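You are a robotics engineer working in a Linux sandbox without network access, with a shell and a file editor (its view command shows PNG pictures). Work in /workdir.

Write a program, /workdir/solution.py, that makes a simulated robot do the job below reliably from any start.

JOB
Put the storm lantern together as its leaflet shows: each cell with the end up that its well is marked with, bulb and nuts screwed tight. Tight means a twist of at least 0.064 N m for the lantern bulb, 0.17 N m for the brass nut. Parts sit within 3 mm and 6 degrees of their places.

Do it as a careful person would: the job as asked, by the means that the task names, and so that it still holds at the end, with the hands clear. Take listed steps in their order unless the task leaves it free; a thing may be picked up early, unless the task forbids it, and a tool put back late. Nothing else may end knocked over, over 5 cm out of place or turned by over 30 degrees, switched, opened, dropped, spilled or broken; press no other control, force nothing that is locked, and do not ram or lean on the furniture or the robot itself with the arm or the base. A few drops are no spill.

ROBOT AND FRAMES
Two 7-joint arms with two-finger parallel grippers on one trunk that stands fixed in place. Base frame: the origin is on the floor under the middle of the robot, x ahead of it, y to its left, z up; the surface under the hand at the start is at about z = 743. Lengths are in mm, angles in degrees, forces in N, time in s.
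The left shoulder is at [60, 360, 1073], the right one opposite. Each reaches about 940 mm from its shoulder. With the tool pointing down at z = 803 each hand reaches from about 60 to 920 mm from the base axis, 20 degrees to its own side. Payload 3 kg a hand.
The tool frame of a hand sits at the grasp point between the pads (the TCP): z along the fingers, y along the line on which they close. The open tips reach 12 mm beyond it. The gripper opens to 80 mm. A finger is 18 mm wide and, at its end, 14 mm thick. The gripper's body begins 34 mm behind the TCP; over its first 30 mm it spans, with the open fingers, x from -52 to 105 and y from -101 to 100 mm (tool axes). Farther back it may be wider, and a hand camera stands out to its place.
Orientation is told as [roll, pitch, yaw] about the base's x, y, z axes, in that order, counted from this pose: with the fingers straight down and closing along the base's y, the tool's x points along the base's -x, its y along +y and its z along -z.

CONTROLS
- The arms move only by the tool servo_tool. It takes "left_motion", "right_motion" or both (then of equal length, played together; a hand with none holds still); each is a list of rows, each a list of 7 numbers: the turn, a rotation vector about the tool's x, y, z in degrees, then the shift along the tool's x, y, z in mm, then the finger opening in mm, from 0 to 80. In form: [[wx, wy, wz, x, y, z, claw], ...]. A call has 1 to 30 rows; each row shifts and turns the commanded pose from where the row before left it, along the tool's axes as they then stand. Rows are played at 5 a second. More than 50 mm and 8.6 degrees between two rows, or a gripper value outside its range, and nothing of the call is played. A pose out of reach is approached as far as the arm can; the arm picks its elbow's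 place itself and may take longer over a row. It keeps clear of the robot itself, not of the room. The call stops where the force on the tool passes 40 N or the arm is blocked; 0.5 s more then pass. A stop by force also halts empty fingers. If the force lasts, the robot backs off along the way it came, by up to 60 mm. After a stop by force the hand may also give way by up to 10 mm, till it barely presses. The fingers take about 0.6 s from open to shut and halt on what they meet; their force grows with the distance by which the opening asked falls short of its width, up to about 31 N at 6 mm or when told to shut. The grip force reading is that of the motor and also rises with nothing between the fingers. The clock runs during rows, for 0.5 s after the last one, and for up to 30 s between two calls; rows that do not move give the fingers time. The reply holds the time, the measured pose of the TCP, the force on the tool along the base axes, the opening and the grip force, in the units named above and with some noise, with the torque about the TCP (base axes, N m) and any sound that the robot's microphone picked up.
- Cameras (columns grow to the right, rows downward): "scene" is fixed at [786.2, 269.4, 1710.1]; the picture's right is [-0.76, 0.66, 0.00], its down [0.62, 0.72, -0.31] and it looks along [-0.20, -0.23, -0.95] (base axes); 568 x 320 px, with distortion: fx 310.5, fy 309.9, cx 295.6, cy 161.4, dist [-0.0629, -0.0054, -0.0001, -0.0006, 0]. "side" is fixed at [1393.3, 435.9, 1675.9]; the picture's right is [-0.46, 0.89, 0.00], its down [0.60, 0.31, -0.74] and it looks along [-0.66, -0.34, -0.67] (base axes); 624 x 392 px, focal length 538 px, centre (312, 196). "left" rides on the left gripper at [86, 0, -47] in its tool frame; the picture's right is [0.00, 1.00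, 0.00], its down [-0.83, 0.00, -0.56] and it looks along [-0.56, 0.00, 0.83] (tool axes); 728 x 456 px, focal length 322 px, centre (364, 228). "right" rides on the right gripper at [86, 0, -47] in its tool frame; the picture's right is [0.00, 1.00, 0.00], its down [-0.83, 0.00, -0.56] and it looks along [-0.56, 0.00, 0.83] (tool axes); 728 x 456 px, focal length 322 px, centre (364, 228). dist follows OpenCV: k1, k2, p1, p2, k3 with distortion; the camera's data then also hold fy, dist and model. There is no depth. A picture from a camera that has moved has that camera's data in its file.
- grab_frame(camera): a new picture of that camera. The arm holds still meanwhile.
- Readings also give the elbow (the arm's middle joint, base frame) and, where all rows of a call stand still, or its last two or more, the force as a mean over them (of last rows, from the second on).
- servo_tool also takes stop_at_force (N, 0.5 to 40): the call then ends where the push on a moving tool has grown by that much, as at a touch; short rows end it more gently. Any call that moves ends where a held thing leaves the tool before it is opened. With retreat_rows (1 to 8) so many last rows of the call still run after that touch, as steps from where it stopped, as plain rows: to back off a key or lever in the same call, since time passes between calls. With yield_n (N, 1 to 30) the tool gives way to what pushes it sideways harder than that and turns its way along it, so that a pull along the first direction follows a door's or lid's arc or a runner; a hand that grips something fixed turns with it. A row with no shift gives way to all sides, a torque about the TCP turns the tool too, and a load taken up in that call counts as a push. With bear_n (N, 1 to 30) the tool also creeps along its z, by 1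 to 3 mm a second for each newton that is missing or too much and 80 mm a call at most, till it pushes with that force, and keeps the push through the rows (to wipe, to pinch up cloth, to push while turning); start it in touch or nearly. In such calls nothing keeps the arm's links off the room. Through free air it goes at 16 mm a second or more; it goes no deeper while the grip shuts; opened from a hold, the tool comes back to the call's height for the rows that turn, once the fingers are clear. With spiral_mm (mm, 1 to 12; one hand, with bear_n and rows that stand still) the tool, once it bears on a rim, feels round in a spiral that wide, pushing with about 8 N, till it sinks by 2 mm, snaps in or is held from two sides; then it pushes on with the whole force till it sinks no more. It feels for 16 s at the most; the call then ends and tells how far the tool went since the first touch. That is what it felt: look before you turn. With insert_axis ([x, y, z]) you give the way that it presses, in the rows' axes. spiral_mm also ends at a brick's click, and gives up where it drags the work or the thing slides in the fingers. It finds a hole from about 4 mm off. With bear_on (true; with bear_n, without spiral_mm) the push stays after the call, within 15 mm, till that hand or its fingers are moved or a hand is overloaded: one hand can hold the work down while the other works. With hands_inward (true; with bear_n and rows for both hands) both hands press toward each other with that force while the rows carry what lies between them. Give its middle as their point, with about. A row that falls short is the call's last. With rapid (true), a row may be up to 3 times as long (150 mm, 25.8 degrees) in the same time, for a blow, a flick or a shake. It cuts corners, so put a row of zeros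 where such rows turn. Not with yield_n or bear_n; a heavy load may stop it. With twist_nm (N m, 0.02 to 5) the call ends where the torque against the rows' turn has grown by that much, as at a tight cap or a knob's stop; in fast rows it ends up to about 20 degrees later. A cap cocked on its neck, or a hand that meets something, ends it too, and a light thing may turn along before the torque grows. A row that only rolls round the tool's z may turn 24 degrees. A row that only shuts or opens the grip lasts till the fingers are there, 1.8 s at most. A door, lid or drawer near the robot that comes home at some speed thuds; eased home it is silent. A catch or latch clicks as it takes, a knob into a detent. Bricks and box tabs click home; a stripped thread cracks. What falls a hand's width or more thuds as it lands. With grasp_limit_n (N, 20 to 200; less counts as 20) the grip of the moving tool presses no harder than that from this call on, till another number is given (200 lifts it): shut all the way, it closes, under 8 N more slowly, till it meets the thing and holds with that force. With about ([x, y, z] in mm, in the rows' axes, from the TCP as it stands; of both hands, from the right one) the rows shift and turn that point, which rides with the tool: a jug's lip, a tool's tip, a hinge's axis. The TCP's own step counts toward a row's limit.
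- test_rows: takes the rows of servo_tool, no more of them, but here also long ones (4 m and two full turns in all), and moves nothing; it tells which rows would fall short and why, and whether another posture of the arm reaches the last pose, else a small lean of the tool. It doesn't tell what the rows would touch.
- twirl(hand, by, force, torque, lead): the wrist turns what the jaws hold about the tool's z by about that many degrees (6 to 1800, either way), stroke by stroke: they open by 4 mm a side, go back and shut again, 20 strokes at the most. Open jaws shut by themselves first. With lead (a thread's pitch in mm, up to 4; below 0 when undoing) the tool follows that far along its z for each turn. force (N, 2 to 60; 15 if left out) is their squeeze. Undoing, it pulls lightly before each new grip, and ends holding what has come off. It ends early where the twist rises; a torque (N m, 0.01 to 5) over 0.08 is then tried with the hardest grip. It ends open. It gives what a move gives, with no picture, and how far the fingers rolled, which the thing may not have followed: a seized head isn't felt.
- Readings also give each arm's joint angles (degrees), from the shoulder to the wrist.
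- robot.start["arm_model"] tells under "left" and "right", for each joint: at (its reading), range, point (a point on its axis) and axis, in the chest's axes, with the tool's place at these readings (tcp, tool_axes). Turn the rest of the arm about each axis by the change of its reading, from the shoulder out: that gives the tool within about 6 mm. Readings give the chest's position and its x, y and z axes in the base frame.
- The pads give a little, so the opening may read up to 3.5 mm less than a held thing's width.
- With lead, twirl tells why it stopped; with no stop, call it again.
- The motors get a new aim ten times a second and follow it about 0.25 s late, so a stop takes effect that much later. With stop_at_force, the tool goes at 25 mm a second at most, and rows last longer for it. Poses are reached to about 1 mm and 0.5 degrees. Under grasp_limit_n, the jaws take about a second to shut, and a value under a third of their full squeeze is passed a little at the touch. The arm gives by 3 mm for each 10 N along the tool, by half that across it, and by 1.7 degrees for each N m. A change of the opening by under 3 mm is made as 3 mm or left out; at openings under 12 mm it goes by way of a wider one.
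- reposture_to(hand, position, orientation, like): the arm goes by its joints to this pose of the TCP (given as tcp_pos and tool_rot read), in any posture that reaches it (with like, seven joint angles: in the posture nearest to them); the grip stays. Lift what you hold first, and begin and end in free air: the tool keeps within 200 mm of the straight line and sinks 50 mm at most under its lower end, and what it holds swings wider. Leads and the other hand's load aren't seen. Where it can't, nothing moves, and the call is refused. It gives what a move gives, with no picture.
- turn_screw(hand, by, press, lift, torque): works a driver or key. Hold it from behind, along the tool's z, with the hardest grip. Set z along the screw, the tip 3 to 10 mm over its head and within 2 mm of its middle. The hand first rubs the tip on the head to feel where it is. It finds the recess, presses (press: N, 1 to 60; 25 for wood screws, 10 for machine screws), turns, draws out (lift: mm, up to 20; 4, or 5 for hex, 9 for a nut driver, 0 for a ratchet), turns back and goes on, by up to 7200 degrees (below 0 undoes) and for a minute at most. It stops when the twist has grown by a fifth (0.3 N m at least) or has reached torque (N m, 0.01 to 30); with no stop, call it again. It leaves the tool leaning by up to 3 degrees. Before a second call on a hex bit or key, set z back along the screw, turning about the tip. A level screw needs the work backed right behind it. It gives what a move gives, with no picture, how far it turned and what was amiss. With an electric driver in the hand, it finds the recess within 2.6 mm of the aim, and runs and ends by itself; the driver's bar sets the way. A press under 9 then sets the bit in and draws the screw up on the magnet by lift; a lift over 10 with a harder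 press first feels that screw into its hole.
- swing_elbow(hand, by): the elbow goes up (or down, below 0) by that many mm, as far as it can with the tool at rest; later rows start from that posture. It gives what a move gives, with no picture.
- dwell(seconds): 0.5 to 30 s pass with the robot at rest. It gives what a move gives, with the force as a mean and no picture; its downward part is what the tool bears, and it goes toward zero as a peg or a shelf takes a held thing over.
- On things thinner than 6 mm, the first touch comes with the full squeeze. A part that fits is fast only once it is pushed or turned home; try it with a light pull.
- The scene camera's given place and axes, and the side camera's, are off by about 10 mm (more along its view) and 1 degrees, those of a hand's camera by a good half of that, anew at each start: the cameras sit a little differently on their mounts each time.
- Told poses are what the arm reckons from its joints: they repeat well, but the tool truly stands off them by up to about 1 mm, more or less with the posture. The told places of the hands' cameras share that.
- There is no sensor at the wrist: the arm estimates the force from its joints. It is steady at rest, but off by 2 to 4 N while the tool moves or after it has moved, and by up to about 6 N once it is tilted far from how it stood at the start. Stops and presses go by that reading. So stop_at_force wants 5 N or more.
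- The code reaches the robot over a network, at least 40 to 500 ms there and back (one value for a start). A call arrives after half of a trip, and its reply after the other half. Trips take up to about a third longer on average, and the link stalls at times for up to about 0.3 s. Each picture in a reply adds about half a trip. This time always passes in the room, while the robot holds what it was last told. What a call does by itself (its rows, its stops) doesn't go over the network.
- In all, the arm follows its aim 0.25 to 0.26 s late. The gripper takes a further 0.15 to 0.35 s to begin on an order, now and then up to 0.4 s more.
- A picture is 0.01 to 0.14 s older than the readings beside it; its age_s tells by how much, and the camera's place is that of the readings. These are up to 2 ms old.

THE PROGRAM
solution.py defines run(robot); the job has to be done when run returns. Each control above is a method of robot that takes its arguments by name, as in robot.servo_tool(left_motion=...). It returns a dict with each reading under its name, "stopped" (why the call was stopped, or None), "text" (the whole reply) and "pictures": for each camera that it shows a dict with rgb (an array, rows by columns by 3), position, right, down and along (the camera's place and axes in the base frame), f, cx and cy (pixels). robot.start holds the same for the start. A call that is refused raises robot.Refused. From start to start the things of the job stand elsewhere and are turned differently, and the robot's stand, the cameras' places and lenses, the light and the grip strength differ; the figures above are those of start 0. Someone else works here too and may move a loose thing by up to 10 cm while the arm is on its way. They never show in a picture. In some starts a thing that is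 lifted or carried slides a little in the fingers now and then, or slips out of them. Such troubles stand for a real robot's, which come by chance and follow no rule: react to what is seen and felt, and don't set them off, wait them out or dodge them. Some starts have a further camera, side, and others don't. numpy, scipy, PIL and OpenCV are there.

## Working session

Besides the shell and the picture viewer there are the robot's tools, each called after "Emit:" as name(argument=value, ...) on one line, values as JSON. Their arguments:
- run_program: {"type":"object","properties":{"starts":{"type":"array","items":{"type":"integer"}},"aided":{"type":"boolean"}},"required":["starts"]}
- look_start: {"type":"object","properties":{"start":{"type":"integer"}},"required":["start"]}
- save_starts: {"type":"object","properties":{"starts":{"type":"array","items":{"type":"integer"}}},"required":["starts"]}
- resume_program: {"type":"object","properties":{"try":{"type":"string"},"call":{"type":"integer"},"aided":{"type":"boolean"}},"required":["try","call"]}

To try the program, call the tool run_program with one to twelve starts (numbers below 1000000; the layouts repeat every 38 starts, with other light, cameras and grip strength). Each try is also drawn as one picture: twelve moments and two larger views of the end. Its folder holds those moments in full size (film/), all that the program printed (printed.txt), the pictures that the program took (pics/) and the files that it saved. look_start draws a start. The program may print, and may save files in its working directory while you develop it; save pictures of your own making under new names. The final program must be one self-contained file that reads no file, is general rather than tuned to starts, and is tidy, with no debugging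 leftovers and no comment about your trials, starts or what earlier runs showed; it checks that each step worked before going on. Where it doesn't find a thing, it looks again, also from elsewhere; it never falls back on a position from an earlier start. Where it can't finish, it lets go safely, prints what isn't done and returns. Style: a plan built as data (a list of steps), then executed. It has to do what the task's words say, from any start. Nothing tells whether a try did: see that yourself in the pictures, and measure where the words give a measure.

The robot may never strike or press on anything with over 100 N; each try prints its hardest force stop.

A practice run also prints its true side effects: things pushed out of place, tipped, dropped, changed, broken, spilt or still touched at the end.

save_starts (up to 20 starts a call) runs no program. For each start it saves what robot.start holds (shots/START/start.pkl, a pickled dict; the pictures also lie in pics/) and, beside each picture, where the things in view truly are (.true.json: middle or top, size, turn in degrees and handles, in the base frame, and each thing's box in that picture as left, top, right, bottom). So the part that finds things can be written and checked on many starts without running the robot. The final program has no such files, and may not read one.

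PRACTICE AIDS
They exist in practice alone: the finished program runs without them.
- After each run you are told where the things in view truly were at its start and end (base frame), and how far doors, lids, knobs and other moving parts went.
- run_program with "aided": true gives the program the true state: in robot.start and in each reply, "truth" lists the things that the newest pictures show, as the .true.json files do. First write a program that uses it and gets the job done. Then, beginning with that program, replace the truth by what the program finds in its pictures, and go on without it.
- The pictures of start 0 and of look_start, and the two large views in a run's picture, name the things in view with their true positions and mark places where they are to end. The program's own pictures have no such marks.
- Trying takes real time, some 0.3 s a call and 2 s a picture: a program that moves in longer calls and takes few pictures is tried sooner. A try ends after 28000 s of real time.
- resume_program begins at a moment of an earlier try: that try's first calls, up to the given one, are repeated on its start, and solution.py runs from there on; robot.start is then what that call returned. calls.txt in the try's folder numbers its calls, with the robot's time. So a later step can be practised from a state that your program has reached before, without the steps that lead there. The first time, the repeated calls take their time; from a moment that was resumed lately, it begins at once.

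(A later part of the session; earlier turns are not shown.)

```bash
cd /workdir; ls; ls dev; wc -l dev/p*.py; cat dev/build.sh
```

```text
__pycache__
dev
lst.py
mont.py
pics
runs
shots
solution.py
start0
L.py
ba.py
build.sh
cal.pkl
collect.py
dbg.py
dims.py
ds.py
e1.py
e2.py
e3.py
e4.py
lib0.py
makes.py
mock.py
p0_head.py
p1_geom.py
p2_find.py
p2_parts.py
p2_shapes.py
p2_view.py
p3_arm.py
p4_bench.py
p5_plan.py
p6_hands.py
p7_job.py
t1.py
t2.py
t3.py
t4.py
t_survey.py
view.py
   12 dev/p0_head.py
   77 dev/p1_geom.py
  155 dev/p2_find.py
  145 dev/p2_parts.py
  108 dev/p2_shapes.py
  122 dev/p2_view.py
  227 dev/p3_arm.py
  184 dev/p4_bench.py
  232 dev/p5_plan.py
  149 dev/p6_hands.py
  164 dev/p7_job.py
 1575 total
#!/bin/bash
# build.sh tailfile -> solution.py
cd /workdir/dev
cat p0_head.py p1_geom.py p2_shapes.py p2_parts.py p2_view.py p2_find.py p3_arm.py p4_bench.py p5_plan.py p6_hands.py p7_job.py "$@" > ../solution.py
python3 -m py_compile ../solution.py
```

```bash
cd /workdir/dev; cat p0_head.py p1_geom.py p2_shapes.py p2_parts.py
```

```text
"""Assemble the storm lantern as its leaflet shows.

Lengths are in mm and angles in degrees. A pose is a 4 x 4 matrix; a part's own frame
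lies in the middle of its underside, with z up and x along the line of the rods.
"""
from dataclasses import dataclass, field

import cv2
import numpy as np
from scipy.spatial import ConvexHull, cKDTree
from scipy.spatial.transform import Rotation


# ---------------------------------------------------------------- geometry

X, Y, Z = np.eye(3)


def unit(v):
    v = np.asarray(v, float)
    return v / np.maximum(np.linalg.norm(v, axis=-1, keepdims=True), 1e-9)


def shift(*offset):
    pose = np.eye(4)
    pose[:3, 3] = np.hstack(offset)
    return pose


def turn(rotation_vector):
    pose = np.eye(4)
    pose[:3, :3] = cv2.Rodrigues(np.radians(np.asarray(rotation_vector, float)))[0]
    return pose


def inverse(pose):
    back = np.eye(4)
    back[:3, :3] = pose[:3, :3].T
    back[:3, 3] = -pose[:3, :3].T @ pose[:3, 3]
    return back


def apply(pose, points):
    return np.asarray(points, float) @ pose[:3, :3].T + pose[:3, 3]


def turn_between(a, b):
    """Rotation vector, in the axes of a, that turns a into b."""
    return Rotation.from_matrix(a[:3, :3].T @ b[:3, :3]).as_rotvec(degrees=True)


def distance(a, b):
    return float(np.linalg.norm(a[:3, 3] - b[:3, 3]))


def bearing(v):
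    return float(np.degrees(np.arctan2(v[1], v[0])))


def heading(angle):
    return np.array([np.cos(np.radians(angle)), np.sin(np.radians(angle)), 0.0])


def angle_between(u, v):
    return float(np.degrees(np.arccos(np.clip(unit(u) @ unit(v), -1, 1))))


def wrap(angle, period=360):
    return (angle + period / 2) % period - period / 2


def moved(pose, offset):
    """The pose shifted along the base axes."""
    return shift(offset) @ pose


def at_height(pose, z):
    return moved(pose, (z - pose[2, 3]) * Z)


def spun_like(pose, like):
    """The pose, spun about its own z so that its y axis comes as near as it can to that of `like`."""
    return pose @ turn((bearing(like[:3, 1] @ pose[:3, :3]) - 90) * Z)


def downward(yaw, lean=0.0, toward=None):
    """Tool pointing down with its camera facing `yaw`; the fingers lean to `toward`."""
    axis = -heading((yaw if toward is None else toward) + 90)
    return turn(lean * axis) @ turn(yaw * Z) @ turn(180 * Y)

# ---------------------------------------------------------------- shapes

RAY_STEPS = np.array([1, 2, 3.5, 6, 9, 13, 17, 22, 27, 33, 40, 48, 57, 67, 78, 90, 105, 120, 140])


class Body:
    """A profile of (radius, height), bottom up, swept round an upright axis or a rectangle.

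    `sharp` lists the profile's corners that show as lines; the rest show only as an outline.
    """

    def __init__(self, profile, sharp=(), at=(0, 0), core=(0, 0), hollow=False, outlined=True):
        self.profile = np.array(profile, float)
        self.at, self.core = np.array(at, float), np.array(core, float)
        self.hollow, self.outlined = hollow, outlined and not hollow
        rings = [self.ring(*corner) for corner in self.profile]
        self.points = np.concatenate([points for points, _ in rings])
        self.outward = np.concatenate([outward for _, outward in rings])
        self.corner = np.concatenate([np.full(len(points), k) for k, (points, _) in enumerate(rings)])
        self.sharp = np.isin(self.corner, sharp)

    def ring(self, radius, height, spacing=2.0):
        points, outward = [], []
        count = max(3, int(radius * np.pi / 2 / spacing))
        for quarter, signs in enumerate(((1, 1), (-1, 1), (-1, -1), (1, -1))):
            middle = np.r_[self.at + self.core * signs, height]
            arc = [heading(90 * (quarter + (k + 0.5) / count)) for k in range(count)]
            side, ahead = heading(90 * quarter + 90), heading(90 * quarter + 180)
            flat = np.arange(spacing / 2, 2 * self.core[quarter % 2], spacing)
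            points += [middle + radius * way for way in arc] + [middle + radius * side + s * ahead for s in flat]
            outward += arc + [side] * len(flat)
        return np.array(points), np.array(outward)

    def skin(self):
        """Points all over the top and the sides."""
        line = np.vstack([(0, self.profile[-1, 1]), self.profile[::-1]])
        rings = [self.ring(*corner)[0] for a, b in zip(line, line[1:])
                 for corner in np.linspace(b, a, int(np.linalg.norm(a - b) / 4) + 2)]
        xs, ys = np.meshgrid(*[np.arange(-half, half + 1, 4) for half in self.core])
        top = np.c_[xs.ravel(), ys.ravel(), np.zeros(xs.size)] + np.r_[self.at, self.profile[-1, 1]]
        return np.concatenate(rings + [top])

    def edges(self, eye):
        """Points and directions of the lines that the body would show from `eye`."""
        keep = self.sharp
        walls = []
        if self.outlined:
            rise = np.diff(np.vstack([self.profile[0] - (1, 0), self.profile, self.profile[-1] - (1, 0)]), axis=0)
            ray = eye - self.points
            level = np.einsum('ij,ij->i', ray, self.outward)
            below, above = (rise[k, 1] * level - rise[k, 0] * ray[:, 2] > 0 for k in (self.corner, self.corner + 1))
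            keep = keep | (below != above)
            walls = [] if self.core.any() else self.walls(eye)
        lines = [(self.points[keep], np.cross(Z, self.outward[keep]))] + walls
        return np.concatenate([p for p, _ in lines]), np.concatenate([t for _, t in lines])

    def walls(self, eye, spacing=2.0):
        lines, away = [], eye[:2] - self.at
        for (r0, z0), (r1, z1) in zip(self.profile, self.profile[1:]):
            cosine = (r0 - (r1 - r0) / max(z1 - z0, 1e-6) * (z0 - eye[2])) / max(np.hypot(*away), 1e-6)
            if z1 > z0 and abs(cosine) < 0.98:
                for sign in (1, -1):
                    way = heading(bearing(away) + sign * np.degrees(np.arccos(cosine)))
                    a, b = np.r_[self.at, z0] + r0 * way, np.r_[self.at, z1] + r1 * way
                    count = max(1, int(np.linalg.norm(b - a) / spacing))
                    share = (np.arange(count)[:, None] + 0.5) / count
                    lines.append((a + share * (b - a), np.tile(unit(b - a), (count, 1))))
        return lines

    def contains(self, points, margin):
        flat = np.maximum(np.abs(points[..., :2] - self.at) - self.core, 0)
        radius = np.interp(points[..., 2], self.profile[:, 1], self.profile[:, 0])
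        return ((np.hypot(flat[..., 0], flat[..., 1]) < radius - margin)
                & (points[..., 2] > self.profile[0, 1] + margin) & (points[..., 2] < self.profile[-1, 1] - margin))


class Shape:
    """The look of a part: its bodies less its hollows."""

    def __init__(self, *bodies, clear=False):
        self.bodies, self.clear = bodies, clear
        skin = np.concatenate([body.skin() for body in bodies if not body.hollow])
        skin = skin[~self.contains(skin, 0.5)]
        for body in bodies:
            skin = skin[~body.contains(skin, -0.1)] if body.hollow else skin
        self.cloud = skin[np.unique((skin / 3).round(), axis=0, return_index=True)[1]]
        self.height = skin[:, 2].max()
        self.radius = np.hypot(skin[:, 0], skin[:, 1]).max()

    def contains(self, points, margin=0.15):
        inside = np.zeros(points.shape[:-1], bool)
        for body in self.bodies:
            inside = inside & ~body.contains(points, -margin) if body.hollow else inside | body.contains(points, margin)
        return inside

    def hides(self, points, eye, margin=0.15):
        if self.clear or not len(points):
            return np.zeros(len(points), bool)
        rays = points[:, None] + unit(eye - points)[:, None] * RAY_STEPS[:, None]
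        return self.contains(rays, margin).any(axis=1)

    def edges(self, eye):
        lines = [body.edges(eye) for body in self.bodies]
        points, tangents = np.concatenate([p for p, _ in lines]), np.concatenate([t for _, t in lines])
        seen = ~self.hides(points, eye)
        return points[seen], tangents[seen]


def ears(bottom, top):
    return [body for side in (1, -1) for body in (
        Body([(7.5, bottom), (7.5, top)], sharp=[1], at=(side * 53.5, 0), core=(10, 1.4)),
        Body([(3.3, bottom), (3.3, top)], sharp=[1], at=(side * ROD_X, 0), hollow=True))]


TABLE = 743.0
ROD_X, ROD_TOP, WELL_XY, DECK = 62.0, 172.0, 23.0, 48.0
CORNERS = ((1, 1), (-1, 1), (-1, -1), (1, -1))
BASE = Shape(
    Body([(18.3, 1), (18.3, DECK)], sharp=[1], core=(31.6, 31.6)),
    *[Body([(16.95, 8), (16.95, DECK)], sharp=[1], at=np.multiply(c, WELL_XY), hollow=True) for c in CORNERS],
    *[Body([(2.8, 23), (2.8, 150), (2.95, 151), (2.95, 170.4), (2, ROD_TOP)], sharp=[4], at=(x, 0))
      for x in (ROD_X, -ROD_X)],
    *[Body([(1, 0), (1, 20)], at=(x, 0), core=(9, 8), outlined=False) for x in (60, -60)])
LID = Shape(
    Body([(18.3, 0), (18.3, 25.4)], sharp=[1], core=(31.5, 31.5)), *ears(0, 7.7),
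    Body([(25.2, 25.4), (25.2, 29.5)], sharp=[0]), Body([(23.7, 25.4), (23.7, 29.5)], sharp=[0, 1], hollow=True),
    Body([(13.1, 25.4), (13.1, 43.9)], sharp=[0, 1]), Body([(7.2, 30), (7.2, 43.9)], sharp=[1], hollow=True))
HOOD = Shape(
    Body([(49.9, 6), (49.9, 11), (15, 24)]), *ears(6.5, 10.7),
    Body([(4, 24), (4, 54)], core=(14, 0.1), outlined=False))
CELL = Shape(Body([(13.6, 0), (15.6, 0.01), (16.2, 0.6), (16.2, 41.2), (16.2, 59.4), (15.6, 60), (12.9, 60.01)],
                  sharp=[0, 3, 6]))
CONE = Shape(
    Body([(21.4, 0), (22, 4.4), (22, 8.6), (16.4, 17.2)], sharp=[3]),
    Body([(13.4, 0.8), (13.4, 17.2)], sharp=[0, 1], hollow=True))
GLOBE = Shape(
    Body([(29.25, 0), (29.25, 76)], sharp=[1]), Body([(26.8, 0), (26.8, 76)], sharp=[0, 1], hollow=True), clear=True)
BULB = Shape(Body([(6.6, 0), (6.6, 12), (10.8, 12.01), (15.1, 16.2), (15.1, 42.2), (12.1, 51), (6.2, 56.1), (1, 57.5)],
                  sharp=[0, 1, 2]))
NUT = Shape(
    Body([(7.7, 0), (7.7, 6.2), (12.1, 6.21), (12.1, 15), (11.2, 16.1)]),
    Body([(2.8, 0), (2.8, 16.1)], sharp=[1], hollow=True))
STAND = Shape(Body([(12, 0), (12, 16)], sharp=[1]), Body([(7.5, 0), (7.5, 16)], sharp=[1], hollow=True))


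# Colour tests take the logarithms of red : green, blue : green, and green : the green of the table nearby.

def green(red, blue, light):
    return red < -0.13


def yellow(red, blue, light):
    return (blue < -0.42) & (red > -0.05) & (light > -1)


def navy(red, blue, light):
    return (blue > -0.05) & (red < 0.03)


def white(red, blue, light):
    return (light > 0.1) & (np.abs(red) < 0.15) & (blue > -0.22)


def shade(red, blue, light):
    return (light < -0.3) & (red > -0.15)


def plain(red, blue, light):
    return (np.abs(light) < 0.45) & (red > -0.15) & (blue > -0.45)


def circle(radius, height):
    return np.array([radius * heading(angle) + height * Z for angle in range(0, 360, 30)])


def hold_at(height, pitch, roll=0.0, twist=0.0):
    """A part's pose in the tool frame: gripped at a height on its axis, the tool pitched away from that axis."""
    return inverse(shift(0, 0, height) @ turn(roll * Z) @ turn((180 + pitch) * Y) @ turn(twist * Z))


def holds(width, *grips, rolls=range(0, 360, 15), twist=0):
    """(hold, width between the pads) for each (height, pitch) and each roll about the part's axis."""
    return [(hold_at(height, signed, roll, twist), width)
            for height, pitch in grips for roll in rolls for signed in sorted({pitch, -pitch % 360})]


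@dataclass(eq=False)
class Kind:
    """What a sort of part looks like, how it may rest, and where it can be gripped."""
    name: str
    shape: Shape
    count: int
    colours: list
    holds: list
    tilts: tuple = (0,)         # of its axis at rest on the table; the usual one first
    round: bool = True
    tippy: bool = False
    least_score: float = 0.45

    def resting(self, tilt):
        """Its pose on a table at the origin."""
        pose = turn(tilt * Y) @ shift(0, 0, -self.shape.height / 2)
        return moved(pose, -apply(pose, self.shape.cloud)[:, 2].min() * Z)


KINDS = {kind.name: kind for kind in (
    Kind('base', BASE, 1, [(green, circle(46, DECK + 0.1))],
         holds(36, (DECK - 2, 0), rolls=(45, 135, 225, 315)), round=False),
    Kind('battery lid', LID, 1, [(green, circle(40, 25.5)), (white, circle(10, 44))],
         holds(26.2, (43.3, 0), (45, 15), (46, 30), (46, 42), rolls=range(0, 360, 5)), round=False),
    Kind('hood', HOOD, 1, [(green, circle(40, 15))],
         holds(8, (48, 0), (48, 15), (48, 30), (48, 42), rolls=(0, 180))
         + holds(36, (42, 15), (42, 30), (42, 42), rolls=(90, 270)), round=False),
    Kind('globe', GLOBE, 1, [],
         holds(58.5, (68, 0), (66, 15), (64, 30), (62, 42), (20, 90), (8, 180)), tilts=(0, 90), least_score=0.3),
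    Kind('cell', CELL, 4, [(yellow, circle(14.5, 60.1)), (yellow, circle(16.3, 45)), (navy, circle(16.3, 22))],
         holds(32.4, (55, 0), (52, 15), (50, 30), (49, 42), (47, 55), (44, 90), (16, 90), (5, 180))
         + holds(61, (30.5, 90), twist=90), tilts=(0, 90, 180), tippy=True),
    Kind('bulb', BULB, 1, [(white, circle(15.2, 35)), (white, circle(12.3, 51))],
         holds(30.2, (47, 0), (21, 90), (21, 105), (21, 120), (21, 75))
         + holds(57.5, (28.7, 90), twist=90) + holds(57.5, (28.7, 90), twist=-90), tilts=(90,), tippy=True),
    Kind('reflector cone', CONE, 1, [(shade, circle(7, 1)), (plain, circle(19.5, 13))],
         holds(44, (13.5, 0), (15, 15), (16, 30), (16, 42), (3, 180)), tilts=(0, 180), least_score=0.35),
    Kind('brass nut', NUT, 2, [(yellow, circle(7.5, 16.2)), (yellow, circle(12.2, 11))],
         holds(24.2, (18, 0), (16, 15), (16, 30), (16, 42), (11, 90), (4, 180)), tilts=(0, 40, 75, 180), tippy=True),
    Kind('bulb stand', STAND, 1, [(white, circle(9.8, 16.1)), (shade, circle(3, 8))], holds=[], least_score=0.62))}


@dataclass(eq=False)
class Part:
    kind: Kind
    pose: np.ndarray
    placed: bool = False
    score: float = 0.0          # how well the last pictures showed it

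    @property
    def thing(self):
        return self.kind.shape, self.pose

    @property
    def cloud(self):
        return apply(self.pose, self.kind.shape.cloud)

    @property
    def middle(self):
        return apply(self.pose, (0, 0, min(self.kind.shape.height, 76) / 2))

    def overlaps(self, other):
        if np.linalg.norm(self.middle - other.middle) > 160:
            return False
        gaps = cKDTree(other.cloud[:, :2]).query(self.cloud[::3, :2])[0]
        return np.mean(gaps < 3) > 0.3
```

```bash
cd /workdir/dev; cat p2_view.py p2_find.py
```

```text
# ---------------------------------------------------------------- pictures

CAMERA = np.array([85.7, 0.0, -47.0])


def nudge(change):
    """Small change of a pose, given as a turn and a shift."""
    return shift(change[3:]) @ turn(change[:3])


class View:
    """A picture from a hand camera."""

    def __init__(self, arm, picture):
        self.arm, self.tool, self.width = arm, arm.tool, arm.width
        self.told = shift(apply(arm.tool, CAMERA))
        self.told[:3, :3] = Rotation.from_matrix(np.array([picture[k] for k in ('right', 'down', 'along')]).T).as_matrix()
        self.focal, self.centre = picture['f'], np.array([picture['cx'], picture['cy']]) - 0.5
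        self.image = cv2.GaussianBlur(np.asarray(picture['rgb'], np.float32), (0, 0), 0.6)
        self.blockers = []
        self.mask_fingers()

    def mask_fingers(self):
        self.free = np.zeros(self.image.shape[:2], np.uint8)
        self.free[4:-4, 4:-4] = 1
        for box in finger_boxes(self.width):
            outline = self.project(apply(self.tool, box_corners(box, 1.0)))
            cv2.fillConvexPoly(self.free, cv2.convexHull(outline.round().astype(np.int32)), 0)

    @property
    def camera(self):
        return self.told @ nudge(self.arm.mount_error)

    def project(self, points, camera=None):
        local = apply(inverse(self.camera if camera is None else camera), points)
        return self.centre + self.focal * local[..., :2] / np.maximum(local[..., 2:], 1)

    def sample(self, pixels):
        grid = pixels.reshape(len(pixels), -1, 2).astype(np.float32)
        return cv2.remap(self.image, grid, None, cv2.INTER_CUBIC, borderMode=cv2.BORDER_REPLICATE).reshape(*pixels.shape[:-1], 3)

    def shows(self, points, others=()):
        """Which of the points are in the picture, behind neither the fingers nor other things."""
        columns, rows = np.clip(self.project(points).round(), 0, np.array(self.free.shape[::-1]) - 1).astype(int).T
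        seen, eye = self.free[rows, columns] > 0, self.camera[:3, 3]
        for shape, pose in [*others, *self.blockers]:
            back = inverse(pose)
            seen[seen] = ~shape.hides(apply(back, points[seen]), apply(back, eye))
        return seen

    def match(self, things, reach, others=()):
        """Seek the lines of (shape, pose) pairs within `reach` pixels of where they should show."""
        points, tangents = [], []
        for k, (shape, pose) in enumerate(things):
            own, ways = shape.edges(apply(inverse(pose), self.camera[:3, 3]))
            seen = self.shows(apply(pose, own), [*things[:k], *things[k + 1:], *others])
            points.append(apply(pose, own[seen]))
            tangents.append(ways[seen] @ pose[:3, :3].T)
        points, tangents = np.concatenate(points), np.concatenate(tangents)
        if not len(points):
            return Match(self, points, np.zeros((0, 2)), np.zeros((0, 2)), np.zeros(0))
        pixels = self.project(points)
        along = unit(self.project(points + 0.3 * tangents) - pixels)
        normals = along[:, ::-1] * (1, -1)
        offsets = np.arange(-reach - 1, reach + 1.01, 0.5)
        lines = pixels[:, None] + offsets[:, None] * normals[:, None]
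        colours = sum(self.sample(lines + k * along[:, None]) for k in (-1.2, 0, 1.2)) / 3
        slope = np.linalg.norm(colours[:, 2:] - colours[:, :-2], axis=2)
        before, middle, after = slope[:, :-2], slope[:, 1:-1], slope[:, 2:]
        offsets = offsets[2:-2]
        worth = np.where((middle >= before) & (middle > after), middle / (middle + 12), 0)
        best = np.argmax(worth * np.exp(-0.5 * (offsets / (0.8 * reach)) ** 2), axis=1)
        a, b, c, strength = (values[np.arange(len(best)), best] for values in (before, middle, after, worth))
        found = offsets[best] + 0.25 * np.clip((a - c) / np.minimum(a - 2 * b + c, -1e-6), -1, 1)
        return Match(self, points, normals, pixels + found[:, None] * normals, np.clip(strength * 1.6 - 0.2, 0, 1))


@dataclass
class Match:
    """Points in the room, with the lines in a picture that they should lie on."""
    view: View
    points: np.ndarray
    normals: np.ndarray
    pixels: np.ndarray
    strength: np.ndarray

    def misses(self, motion, camera=None):
        return np.einsum('ij,ij->i', self.view.project(apply(motion, self.points), camera) - self.pixels, self.normals)


def solve(misses, strength, start, spread, scale):
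    """Robust least squares; each unknown is expected within its `spread` of zero."""
    values, free = np.array(start, float), np.flatnonzero(spread)
    for _ in range(4):
        now = misses(values)
        slopes = np.array([misses(values + 0.01 * np.eye(len(values))[k]) - now for k in free]).T / 0.01
        weighted = slopes.T * (strength / (1 + (now / scale) ** 2) ** 2)
        prior = 1 / np.asarray(spread, float)[free] ** 2
        values[free] -= np.linalg.solve(weighted @ slopes + np.diag(prior), weighted @ now + prior * values[free])
    return values


def fit(things, views, pivot, spread, others=(), reach=6):
    """The motion that lays the things' lines onto the pictures, and the share of the lines found.

    `spread` tells how far they may turn about, and shift along, the axes of `pivot`.
    """
    def motion(values):
        return pivot @ nudge(values) @ inverse(pivot)

    def misses(values):
        return np.concatenate([match.misses(motion(values) @ inverse(tried)) for match in matches])
    change = np.zeros(6)
    for within in [r for r in (24, 16, 11, 8, 6, 4, 3, 2) if r <= reach]:
        tried = motion(change)
        matches = [view.match([(shape, tried @ pose) for shape, pose in things], within, others) for view in views]
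        strength = np.concatenate([match.strength for match in matches])
        if len(strength) < 15:
            return np.eye(4), 0.0
        change = solve(misses, strength, change, spread, within / 2.5)
    return motion(change), float(np.mean(np.minimum(2 * strength, 1) * np.exp(-misses(change) ** 2)))


# ---------------------------------------------------------------- finding things

class Survey:
    """Pictures laid onto level planes over a square of the table."""
    GRID = 2.0

    def __init__(self, views, middle, half):
        self.views, self.corner = views, np.array(middle[:2], float) - half
        self.size = int(2 * half / self.GRID) + 1
        self.levels = {}

    def lines_at(self, height):
        """How strongly, and at which doubled angle, the pictures show a line at each grid point."""
        if height not in self.levels:
            total, count = np.zeros((2, self.size, self.size), np.float32), 0
            ys, xs = np.mgrid[:self.size, :self.size].astype(np.float32) * self.GRID
            for view in self.views:
                plane = inverse(view.camera) @ shift(self.corner, height)
                local = plane[:3][:, [0, 1, 3]] * (self.GRID, self.GRID, 1)
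                lens = np.array([[view.focal, 0, view.centre[0]], [0, view.focal, view.centre[1]], [0, 0, 1]])
                flat, free = (cv2.warpPerspective(image, lens @ local, xs.shape, flags=cv2.INTER_LINEAR | cv2.WARP_INVERSE_MAP)
                              for image in (view.image, view.free))
                eye = (view.camera[:3, 3] - np.r_[self.corner, height]).astype(np.float32)
                steepness = eye[2] ** 2 / ((xs - eye[0]) ** 2 + (ys - eye[1]) ** 2 + eye[2] ** 2)
                ahead = plane[2, 0] * xs + plane[2, 1] * ys + plane[2, 3] > 0
                weight = cv2.erode(free, np.ones((3, 3))) * ahead * np.clip(steepness * 2 - 0.6, 0, 1).astype(np.float32)
                dx, dy = (cv2.Sobel(flat, -1, *order, scale=1 / 8) for order in ((1, 0), (0, 1)))
                xx, yy, xy = (np.einsum('ijk,ijk->ij', a, b) for a, b in ((dx, dx), (dy, dy), (dx, dy)))
                total += np.array([xx - yy, 2 * xy]) * (weight / (xx + yy + 6))
                count = count + weight
            self.levels[height] = total / (count + 0.25)
        return self.levels[height]

    def candidates(self, shape, rest, yaws, number):
        """The likeliest poses of a shape that lies on the table as `rest` says."""
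        points, tangents = shape.edges(apply(inverse(rest), (3, 2, 3000)))
        points, tangents = apply(rest, points), tangents @ rest[:3, :3].T
        low = (np.abs(tangents[:, 2]) < 0.5) & (points[:, 2] < 110)
        points, tangents = points[low], tangents[low]
        heights = (points[:, 2] / 4).round() * 4
        half = int(np.hypot(points[:, 0], points[:, 1]).max() / self.GRID) + 2
        scores = []
        for yaw in yaws:
            columns, rows = (apply(turn(yaw * Z), points)[:, :2] / self.GRID + half).round().astype(int).T
            angles = 2 * (np.arctan2(tangents[:, 1], tangents[:, 0]) + np.radians(yaw + 90))
            score = 0
            for height in np.unique(heights):
                here = heights == height
                for lines, part in zip(self.lines_at(TABLE + height), (np.cos(angles), np.sin(angles))):
                    kernel = np.zeros((2 * half + 1,) * 2, np.float32)
                    np.add.at(kernel, (rows[here], columns[here]), part[here] / len(points))
                    score = score + cv2.filter2D(lines, -1, kernel, borderType=cv2.BORDER_CONSTANT)
            scores.append(score)
        scores = np.array(scores)
        best = scores.max(axis=0)
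        rows, columns = np.nonzero((best == cv2.dilate(best, np.ones((9, 9)))) & (best > 0.08))
        order = np.argsort(-best[rows, columns])[:number]
        return [shift(self.corner + self.GRID * np.array([columns[k], rows[k]]), TABLE)
                @ turn(yaws[scores[:, rows[k], columns[k]].argmax()] * Z) @ rest for k in order]

    def find(self, kind, tilts, number, known):
        """Parts of a kind that rest at one of the tilts and are none of the known ones, the surest first."""
        found = []
        for tilt in tilts:
            yaws = np.arange(0, 180, 6) if not kind.round else np.arange(0, 360, 12) if tilt % 180 else [0]
            for pose in self.candidates(kind.shape, kind.resting(tilt), yaws, number + 4 + len(known)):
                part = Part(kind, pose)
                if not any(part.overlaps(other) for other in known):
                    found += [part] if rate(part, self.views, known) > kind.least_score else []
        parts = []
        for part in sorted(found, key=lambda part: -part.score):
            if not any(part.overlaps(other) for other in [*known, *parts]):
                parts.append(part)
        return parts[:number]


def best_views(views, part, others):
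    """The nearest pictures of the part, all from the same camera."""
    probes = part.cloud[::max(1, len(part.cloud) // 40)]

    def worth(view):
        ray = view.camera[:3, 3] - part.middle
        return view.shows(probes, others).mean() ** 2 * ray[2] / (ray @ ray)
    ranked = sorted(((worth(view), view) for view in views), key=lambda pair: -pair[0])
    top, first = ranked[0]
    return [view for value, view in ranked if view.arm is first.arm and value >= top / 2][:3]


def rate(part, views, known):
    """Fit a part that rests on the table to the pictures; returns how sure it is that it is there."""
    others = [other.thing for other in known if np.linalg.norm(other.middle - part.middle) < 250]
    views = best_views(views, part, others)
    tilt = 6 if part.kind.tippy else 0.2
    motion, score = fit([part.thing], views, shift(part.middle), (tilt, tilt, 6, 4, 4, 1), others)
    part.pose = spun_like(motion @ part.pose, part.pose) if part.kind.round else motion @ part.pose
    part.score = score * min(1.0, 0.3 + 1.4 * colour_share(part, views, others))
    return part.score


def colour_share(part, views, others):
    """Share of the part's telltale spots that show in the colour they should have."""
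    hits = []
    for view in views:
        round_it = np.array([np.r_[part.middle[:2], TABLE] + 50 * heading(a) for a in range(0, 360, 20)])
        ground = np.median(view.sample(view.project(round_it))[:, 1]) + 3
        for test, spots in part.kind.colours:
            spots = apply(part.pose, spots)
            spots = spots[view.shows(spots, [part.thing, *others])]
            if len(spots):
                red, green, blue = np.log(np.maximum(view.sample(view.project(spots)), 0) + 3).T
                hits += list(test(red - green, blue - green, green - np.log(ground)))
    return float(np.mean(hits)) if hits else 1.0


def sight_base(view, middle, half, yaws):
    """The base as one picture shows it, allowing for a camera that sits askew; None if it is not there."""
    survey, best, least = Survey([view], middle, half), None, 0.6
    for lift in (0, 12, -12, 24, -24):
        for guess in survey.candidates(BASE, shift(0, 0, lift), yaws, 2):
            for pose in (guess, guess @ turn(90 * Z)):
                motion, score = fit([(BASE, pose)], [view], view.camera, (0.7, 0.7, 2, 6, 6, 10), reach=8)
                if score > least and colour_share(Part(KINDS['base'], motion @ pose), [view], ()) > 0.3:
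                    best, least = motion @ pose, score
        if least > 0.7:
            break
    return best


def calibrate(arm, base, views):
    """Work out from pictures of the base how the camera truly sits on its mount.

    Returns the base's pose as this arm reckons it, and the share of the base's lines that agree.
    """
    def misses(values):
        pose, error = base @ nudge(values[:6]), nudge(values[6:])
        return np.concatenate([match.misses(pose @ inverse(seen), match.view.told @ error) for seen, match in sights])
    sights = []
    for view in views:
        seen = sight_base(view, base[:3, 3], 100, bearing(base[:3, 0]) + np.array([-3, 0, 3]))
        if seen is not None:
            seen = seen if seen[:3, 0] @ base[:3, 0] > 0 else seen @ turn(180 * Z)
            if angle_between(seen[:3, 0], base[:3, 0]) < 10:
                sights.append((seen, view.match([(BASE, seen)], 2)))
    if len(sights) < 4:
        return base, 0.0
    strength = np.concatenate([match.strength for _, match in sights])
    values = np.zeros(12)
    for scale in (100, 10, 3, 1, 0.8):
        values = solve(misses, strength, values, (0.05, 0.05, 10, 20, 20, 2, 1, 1, 1, 6, 6, 10), scale)
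    arm.mount_error = values[6:]
    for view in views:
        view.mask_fingers()
    return base @ nudge(values[:6]), float(np.mean(np.abs(misses(values))[strength > 0.3] < 1))
```

```bash
cd /workdir/dev; cat p3_arm.py p4_bench.py
```

```text
# ---------------------------------------------------------------- arms

OPEN = 80.0
FINGER_REACH = 12.0
HAND_BOXES = [((-21, -102, -112), (21, 102, -34)),    # body
              ((-52, -16, -83), (-21, 16, -46)),      # box on its back
              ((21, -5, -100), (80, 5, -72)),         # camera stalk
              ((75, -13, -83), (111, 13, -47)),       # camera
              ((-26, -60, -112), (26, 60, -72)),      # shoulder of the body
              ((-32, -32, -112), (32, 32, -88))]      # flange


def finger_boxes(opening):
    boxes = []
    for side in (1, -1):
        for half_x, inner, outer, back, front in ((9, 0, 14.5, -8, FINGER_REACH), (10.5, 8, 26, -34, -8)):
            ys = sorted([side * (opening / 2 + inner), side * (opening / 2 + outer)])
            boxes.append(((-half_x, ys[0], back), (half_x, ys[1], front)))
    return boxes


def hand_gap(tool, boxes, points):
    """Least distance, up to 40 mm, from the hand's boxes and its wrist to any of the points."""
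    local = apply(inverse(tool), points)
    low, high = np.array(HAND_BOXES + boxes, float).transpose(1, 0, 2)
    local = local[(local[:, 2] < high[:, 2].max() + 40) & (np.abs(local[:, :2]) < 150).all(axis=1)]
    if not len(local):
        return 40.0
    outside = np.maximum(np.maximum(low[:, None] - local, local - high[:, None]), 0)
    gap = np.sqrt(np.einsum('bij,bij->bi', outside, outside).min())
    wrist = np.hypot(np.maximum(np.hypot(local[:, 0], local[:, 1]) - 45, 0), np.maximum(local[:, 2] + 110, 0))
    return float(min(gap, wrist.min(), 40.0))


def box_corners(box, margin=0.0):
    ends = np.add(box, [[-margin], [margin]])
    return np.array([(x, y, z) for x in ends[:, 0] for y in ends[:, 1] for z in ends[:, 2]])


def hand_corners(tool, boxes):
    return apply(tool, np.concatenate([box_corners(box) for box in HAND_BOXES + boxes]))


def hand_shape(opening):
    return Shape(*[Body([(0.5, low[2]), (0.5, high[2])], at=np.add(low, high)[:2] / 2,
                        core=np.subtract(high, low)[:2] / 2) for low, high in HAND_BOXES + finger_boxes(opening)])


def segment_gap(a, b, points):
    along = np.clip((points - a) @ (b - a) / ((b - a) @ (b - a)), 0, 1)
    return float(np.linalg.norm(points - a - along[:, None] * (b - a), axis=1).min())


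class Trouble(Exception):
    """A step did not work out; the message says what was seen or felt."""


class Arm:
    """One arm: its kinematics, its moves and its camera."""

    def __init__(self, robot, side):
        self.robot, self.side = robot, side
        model = robot.start['arm_model'][side]
        chest = np.eye(4)
        chest[:3, :3] = np.array(robot.start['chest axes']).T
        chest[:3, 3] = robot.start['chest position']
        self.rest_joints = np.array(model['at'], float)
        self.limits = np.array(model['range'], float)
        self.points = apply(chest, model['point'])
        self.axes = unit(np.array(model['axis']) @ chest[:3, :3].T)
        self.rest_tool = shift(apply(chest, model['tcp']))
        self.rest_tool[:3, :3] = Rotation.from_matrix(chest[:3, :3] @ np.array(model['tool_axes']).T).as_matrix()
        self.roll_sign = np.sign(self.axes[6] @ self.rest_tool[:3, 2])
        self.shoulder = self.points[0]
        self.mount_error = np.zeros(6)
        self.opening = OPEN
        self.held = None        # the part in the fingers
        self.hold = None        # its pose in the tool frame
        self.held_width = 0.0
        self.take(robot.start)
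        self.aim = self.tool

    # -- readings

    def take(self, reply):
        self.reply = reply
        self.tool = shift(reply[self.side + '_tcp_pos'])
        angles = Rotation.from_euler('xyz', reply[self.side + '_tool_rot'], degrees=True)
        self.tool[:3, :3] = angles.as_matrix() @ np.diag([-1.0, 1.0, -1.0])
        self.joints = np.array(reply[self.side + '_joint angles'], float)
        self.width = reply[self.side + '_grip_width']
        self.force = np.array(reply[self.side + '_contact_force'], float)
        self.torque = np.array(reply[self.side + '_wrist_torque'], float)
        if self.held:
            self.held.pose = self.tool @ self.hold

    def boxes(self):
        """The fingers, and what they hold, as boxes in the tool frame."""
        if not self.held:
            return finger_boxes(self.opening)
        cloud = apply(self.hold, self.held.kind.shape.cloud)
        return finger_boxes(self.width) + [(cloud.min(axis=0), cloud.max(axis=0))]

    def look(self):
        picture = self.robot.grab_frame(camera=self.side)['pictures'][self.side]
        return View(self, picture)

    # -- kinematics

    def forward(self, joints):
        chain, points, axes = np.eye(4), [], []
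        for point, axis, angle in zip(self.points, self.axes, joints - self.rest_joints):
            points.append(chain[:3, :3] @ point + chain[:3, 3])
            axes.append(chain[:3, :3] @ axis)
            joint = turn(axis * angle)
            joint[:3, 3] = point - joint[:3, :3] @ point
            chain = chain @ joint
        return chain @ self.rest_tool, np.array(points), np.array(axes)

    def posture(self, tool):
        """Joint angles that reach the pose with the elbow up and room to spare, or None."""
        if np.linalg.norm(tool[:3, 3] - 207 * tool[:3, 2] - self.shoulder) > 805:
            return None
        first = self.axes[0][2] * bearing(tool[:3, 3] - 207 * tool[:3, 2] - self.shoulder)
        joints = np.array([first, 15, 0, 110, 0, 60, 0.0])
        joints[6] = self.roll_sign * bearing((inverse(self.forward(joints)[0]) @ tool)[:3, 0])
        for _ in range(30):
            now, points, axes = self.forward(joints)
            error = np.r_[(tool[:3, 3] - now[:3, 3]) / 300, now[:3, :3] @ np.radians(turn_between(now, tool))]
            if np.linalg.norm(error) < 0.002:
                break
            jacobian = np.r_[np.cross(axes, now[:3, 3] - points).T / 300, axes.T]
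            jacobian[:, 2] = 0
            step = np.degrees(jacobian.T @ np.linalg.solve(jacobian @ jacobian.T + 1e-3 * np.eye(6), error))
            joints = joints + step * min(1, 30 / np.abs(step).max())
            joints[3] = max(joints[3], 31)
        else:
            return None
        middle = self.limits[6].mean()
        joints[6] = middle + wrap(joints[6] - middle)
        return joints if self.joint_room(joints) > 2 else None

    def joint_room(self, joints):
        return float(np.minimum(joints - self.limits[:, 0], self.limits[:, 1] - joints).min())

    def roll_room(self, joints):
        """How far the wrist can still roll clockwise."""
        return float(np.max(self.roll_sign * (self.limits[6] - joints[6])))

    def link_gap(self, joints, points):
        """Least distance from the forearm and the wrist to any of the points."""
        tool, at, _ = self.forward(joints)
        wrist_end = tool[:3, 3] - 207 * tool[:3, 2]
        return min(segment_gap(at[3], at[4], points) - 65, segment_gap(at[4], wrist_end, points) - 58)

    # -- moves

    def rows(self, way, step, swing):
        rows, pose = [], self.aim
        for goal in way:
            rotation, offset = turn_between(pose, goal), goal[:3, 3] - pose[:3, 3]
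            count = max(1, int(np.ceil(max(np.linalg.norm(offset) / step, np.linalg.norm(rotation) / swing))))
            for _ in range(count):
                along = pose[:3, :3].T @ offset / count
                rows.append([float(v) for v in (*rotation / count, *along, self.opening)])
                pose = pose @ shift(along) @ turn(rotation / count)
        return rows

    def play(self, rows, **options):
        """Send rows; returns why they were stopped, or None."""
        for first in range(0, len(rows), 30):
            self.take(self.robot.servo_tool(**{self.side + '_motion': rows[first:first + 30]}, **options))
            if self.reply['stopped']:
                break
        return self.reply['stopped']

    def follow(self, way, step=40.0, swing=8.0, **options):
        """Go through the poses in straight lines; returns why it was stopped, or None."""
        rows = self.rows(way, step, swing)
        stopped = self.play(rows + [[0.0] * 6 + [self.opening]], **options)
        self.aim = way[-1]
        if stopped or distance(self.aim, self.tool) > 0.9 or np.linalg.norm(turn_between(self.aim, self.tool)) > 0.7:
            self.aim = self.tool
        return stopped

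    def move(self, *way, step=40.0):
        """A move through free air, which has to arrive."""
        for _ in range(3):
            stopped = self.follow(way, step)
            if stopped:
                raise Trouble(f'the {self.side} arm {stopped}')
            if distance(self.tool, way[-1]) < 0.9 and np.linalg.norm(turn_between(self.tool, way[-1])) < 0.7:
                return
            way = way[-1:]
        if distance(self.tool, way[-1]) > 3:
            raise Trouble(f'the {self.side} arm falls short of its goal')

    def crossing(self, start, goal):
        """Poses from start to goal that roll the wrist the way its joint allows."""
        joints = self.posture(goal)
        if joints is None:
            raise Trouble(f'the {self.side} arm cannot reach its goal')
        roll_a, roll_b = self.roll_sign * self.joints[6], self.roll_sign * joints[6]
        a, b = start @ turn(-roll_a * Z), goal @ turn(-roll_b * Z)
        swing = turn_between(a, b)

        def between(s):
            pose = a @ turn(s * swing) @ turn((roll_a + s * (roll_b - roll_a)) * Z)
            return moved(pose, s * (goal[:3, 3] - start[:3, 3]))
        total = sum(np.linalg.norm(turn_between(between(s), between(s + 0.1))) for s in np.arange(10) / 10)
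        count = max(1, int(np.ceil(max(total / 7.6, distance(start, goal) / 39))))
        return [between((k + 1) / count) for k in range(count)]

    def grip(self, opening, **options):
        self.opening = float(np.clip(opening, 0, OPEN))
        self.play([[0.0] * 6 + [self.opening]], **options)

    def twirl(self, **options):
        """Turn what is between the fingers; returns how far they rolled, and whether the twist rose."""
        self.held = None
        self.take(self.robot.twirl(hand=self.side, **options))
        self.aim, self.opening = self.tool, self.width
        stopped = self.reply['stopped'] or ''
        if stopped and 'twist' not in stopped:
            raise Trouble(f'turning ended early: {stopped}')
        return self.reply['fingers rolled'], bool(stopped)


# ---------------------------------------------------------------- the bench

SURVEY_SPOTS = [(330, 130), (560, 130), (790, 130), (790, -60), (560, -60), (330, -60), (480, -230), (760, -230)]
TABLE_MIDDLE = (580, -50)
GAZE = unit((-0.56, 0.0, 0.83))
HIGH = TABLE + ROD_TOP + 22     # what is carried above this clears the rods
LOOKOUT = 105.0                 # from a grasp back to where the part is looked at first


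class Bench:
    """What is known of the things on the table, and how to get about among them."""

    def __init__(self, robot):
        self.robot = robot
        self.arms = [Arm(robot, 'left'), Arm(robot, 'right')]
        self.base = None
        self.parts = []
        self.border = None
        self.marks = []

    def other(self, arm):
        return self.arms[1 - self.arms.index(arm)]

    def standing(self, *but):
        """The base and the parts that are not in a hand."""
        skipped = [*but, *(arm.held for arm in self.arms)]
        return [part for part in [self.base, *self.parts] if part and part not in skipped]

    def obstacles(self, *but):
        return np.concatenate([part.cloud for part in self.standing(*but)] + [np.zeros((1, 3))])

    def lantern(self):
        return [part for part in self.standing() if part.placed]

    def near(self, point, *but):
        return [part.thing for part in self.standing(*but) if np.linalg.norm(part.middle - point) < 250]

    def move_base(self, motion):
        for part in self.lantern():
            part.pose = motion @ part.pose

    # -- room to move

    def overhang(self, corners):
        """How deep the corners reach into the unknown: a slope that rises round the place where the parts lie."""
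        if self.border is None:
            return 0.0
        outside = (corners[:, :2] @ self.border[:, :2].T + self.border[:, 2]).max(axis=1)
        return float(max(0, (np.minimum(1.7 * (outside - 30), 280) + TABLE - corners[:, 2]).max()))

    def clear(self, arm, tool, points, room):
        boxes = arm.boxes()
        corners = hand_corners(tool, boxes)
        if corners[:, 2].min() < TABLE + room or hand_gap(tool, boxes, points) < room:
            return False
        joints = arm.posture(tool)
        return joints is not None and arm.link_gap(joints, points) > room / 2

    def travel(self, arm, goal):
        """Go up, across above whatever stands between, and down to the goal."""
        points, start = self.obstacles(), arm.aim
        ends = max(self.overhang(hand_corners(pose, arm.boxes())) for pose in (start, goal))
        for height in np.arange(min(start[2, 3], goal[2, 3]), 1200, 20):
            a, b = (at_height(pose, max(height, pose[2, 3])) for pose in (start, goal))
            if arm.posture(b) is None:
                break
            way = arm.crossing(a, b)
            if all(self.clear(arm, pose, points, 16) and self.overhang(hand_corners(pose, arm.boxes())) <= ends
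                   for pose in [a, *way]):
                return arm.move(a, *way, goal)
        raise Trouble(f'no clear way for the {arm.side} arm')

    def rest_pose(self, arm):
        return shift(380, np.sign(arm.shoulder[1]) * 330, 1180) @ downward(0)

    def park(self, arm):
        if distance(arm.tool, self.rest_pose(arm)) > 10:
            self.travel(arm, self.rest_pose(arm))

    def go(self, arm, goal):
        """Travel with the other arm out of the way."""
        self.park(self.other(arm))
        self.travel(arm, goal)

    # -- looking

    def viewpoint(self, arm, target, yaw, lean, reach, floor):
        """A pose with the target in the middle of the picture and the whole hand above `floor`, or None."""
        outward = bearing(target - arm.shoulder)
        for extra in (0, 12, 24, 36, 48):
            pose = turn(-extra * heading(outward + 90)) @ downward(yaw, lean)
            pose = moved(pose, target - apply(pose, CAMERA + reach * GAZE))
            gaze = pose[:3, :3] @ GAZE
            pose = moved(pose, gaze / gaze[2] * max(0, floor - hand_corners(pose, arm.boxes())[:, 2].min()))
            if gaze[2] < -0.5 and arm.posture(pose) is not None and arm.posture(moved(pose, 40 * Z)) is not None:
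                return pose
        return None

    def look_down(self, arm, spot, yaw=0.0):
        """A wide picture of the table round a spot, if the arm can take one."""
        pose = self.viewpoint(arm, np.r_[spot[:2], TABLE], yaw, -30, 300, TABLE + 270)
        if pose is None:
            return []
        self.go(arm, pose)
        return [arm.look()]

    def set_up_camera(self, arm, views):
        """Look at the base from all round and learn from it how the camera sits."""
        side, target = np.sign(arm.shoulder[1]), apply(self.base.pose, (0, 0, 57))
        outward, views = bearing(target - arm.shoulder), list(views)
        for stations in (((85, 0, 240), (40, 10, 250), (0, -25, 250), (-45, 0, 330), (-95, 0, 240)),
                         ((-70, -15, 280), (-20, 5, 260), (20, -10, 300), (65, -15, 280))):
            for yaw, lean, reach in stations:
                pose = self.viewpoint(arm, target, outward + side * yaw, lean, reach, TABLE + ROD_TOP + 25)
                if pose is not None:
                    self.go(arm, pose)
                    views.append(arm.look())
            pose, agreement = calibrate(arm, self.base.pose, views)
            if agreement > 0.75:
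                self.base.pose = pose
                return views
        raise Trouble(f'the {arm.side} camera does not show the base clearly')

    def survey(self):
        """Find the base, set up both cameras on it, and find every part."""
        views = []
        for arm in self.arms:
            mine = []
            for spot in SURVEY_SPOTS[:5] if arm.side == 'left' else SURVEY_SPOTS[3:]:
                mine += self.look_down(arm, spot)
                seen = None if self.base or not mine else sight_base(mine[-1], spot, 260, np.arange(0, 90, 6))
                if seen is not None:
                    self.base = Part(KINDS['base'], shift(seen[:2, 3], TABLE) @ turn(bearing(seen[:3, 0]) * Z), True)
            if not self.base:
                raise Trouble('the base is not in sight')
            views += self.set_up_camera(arm, mine)
        survey = Survey(views, TABLE_MIDDLE, 440)
        for kind in list(KINDS.values())[1:]:
            found = survey.find(kind, kind.tilts[:1], kind.count, self.standing())
            if len(found) < kind.count or min(part.score for part in found) < 0.72:
                found = survey.find(kind, kind.tilts, kind.count, self.standing())
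            self.parts += found
        hull = ConvexHull(self.obstacles()[:-1, :2])
        self.border = hull.equations
        self.marks = [self.read_mark(corner, views) for corner in CORNERS]
        return views

    def read_mark(self, corner, views):
        """+1 or -1: the sign printed beside the well in that corner."""
        spots = np.array([(0, 3), (0, -3), (3, 0), (-3, 0), (4, 4), (-4, -4), (4, -4), (-4, 4)])
        spots = apply(self.base.pose, np.c_[spots + np.multiply(corner, 40), np.full(len(spots), DECK)])
        upright = level = 0.0
        for view in views:
            if np.linalg.norm(view.camera[:3, 3] - spots[0]) < 330 and view.shows(spots, [self.base.thing]).all():
                light = view.sample(view.project(spots))[:, 0]
                light = light - np.median(light[4:])
                upright, level = upright + light[:2].mean(), level + light[2:4].mean()
        return 1 if upright > 0.55 * level else -1

    def confirm(self, part, views):
        """Refit a loose part to new pictures; returns whether they show it where it was."""
        was = part.pose
        if rate(part, views, self.standing(part)) > part.kind.least_score:
            return True
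        DEBUG('not confirmed', part.kind.name, P(was), P(part.pose), part.score)
        part.pose = was
        return False

    def seek(self, part):
        """Find a part that is not where it was: first nearby, then all over the table."""
        last, views = part.middle, []
        arms = sorted((arm for arm in self.arms if not arm.held), key=lambda arm: np.linalg.norm(arm.shoulder - last))
        nearby = [last + 45 * heading(angle) for angle in (0, 120, 240)]
        for spots, middle, half, least in ((nearby, last, 170, 0.7), (SURVEY_SPOTS, TABLE_MIDDLE, 440, 0.0)):
            for spot in spots:
                views += self.look_down(arms[0], spot) or self.look_down(arms[-1], spot)
            found = Survey(views, middle, half).find(part.kind, part.kind.tilts, 1, self.standing(part))
            if found and found[0].score > min(least, part.kind.least_score + 0.2):
                part.pose = found[0].pose
                DEBUG('found again', part.kind.name, P(part.pose), found[0].score)
                return
        raise Trouble(f'the {part.kind.name} is not in sight')
```

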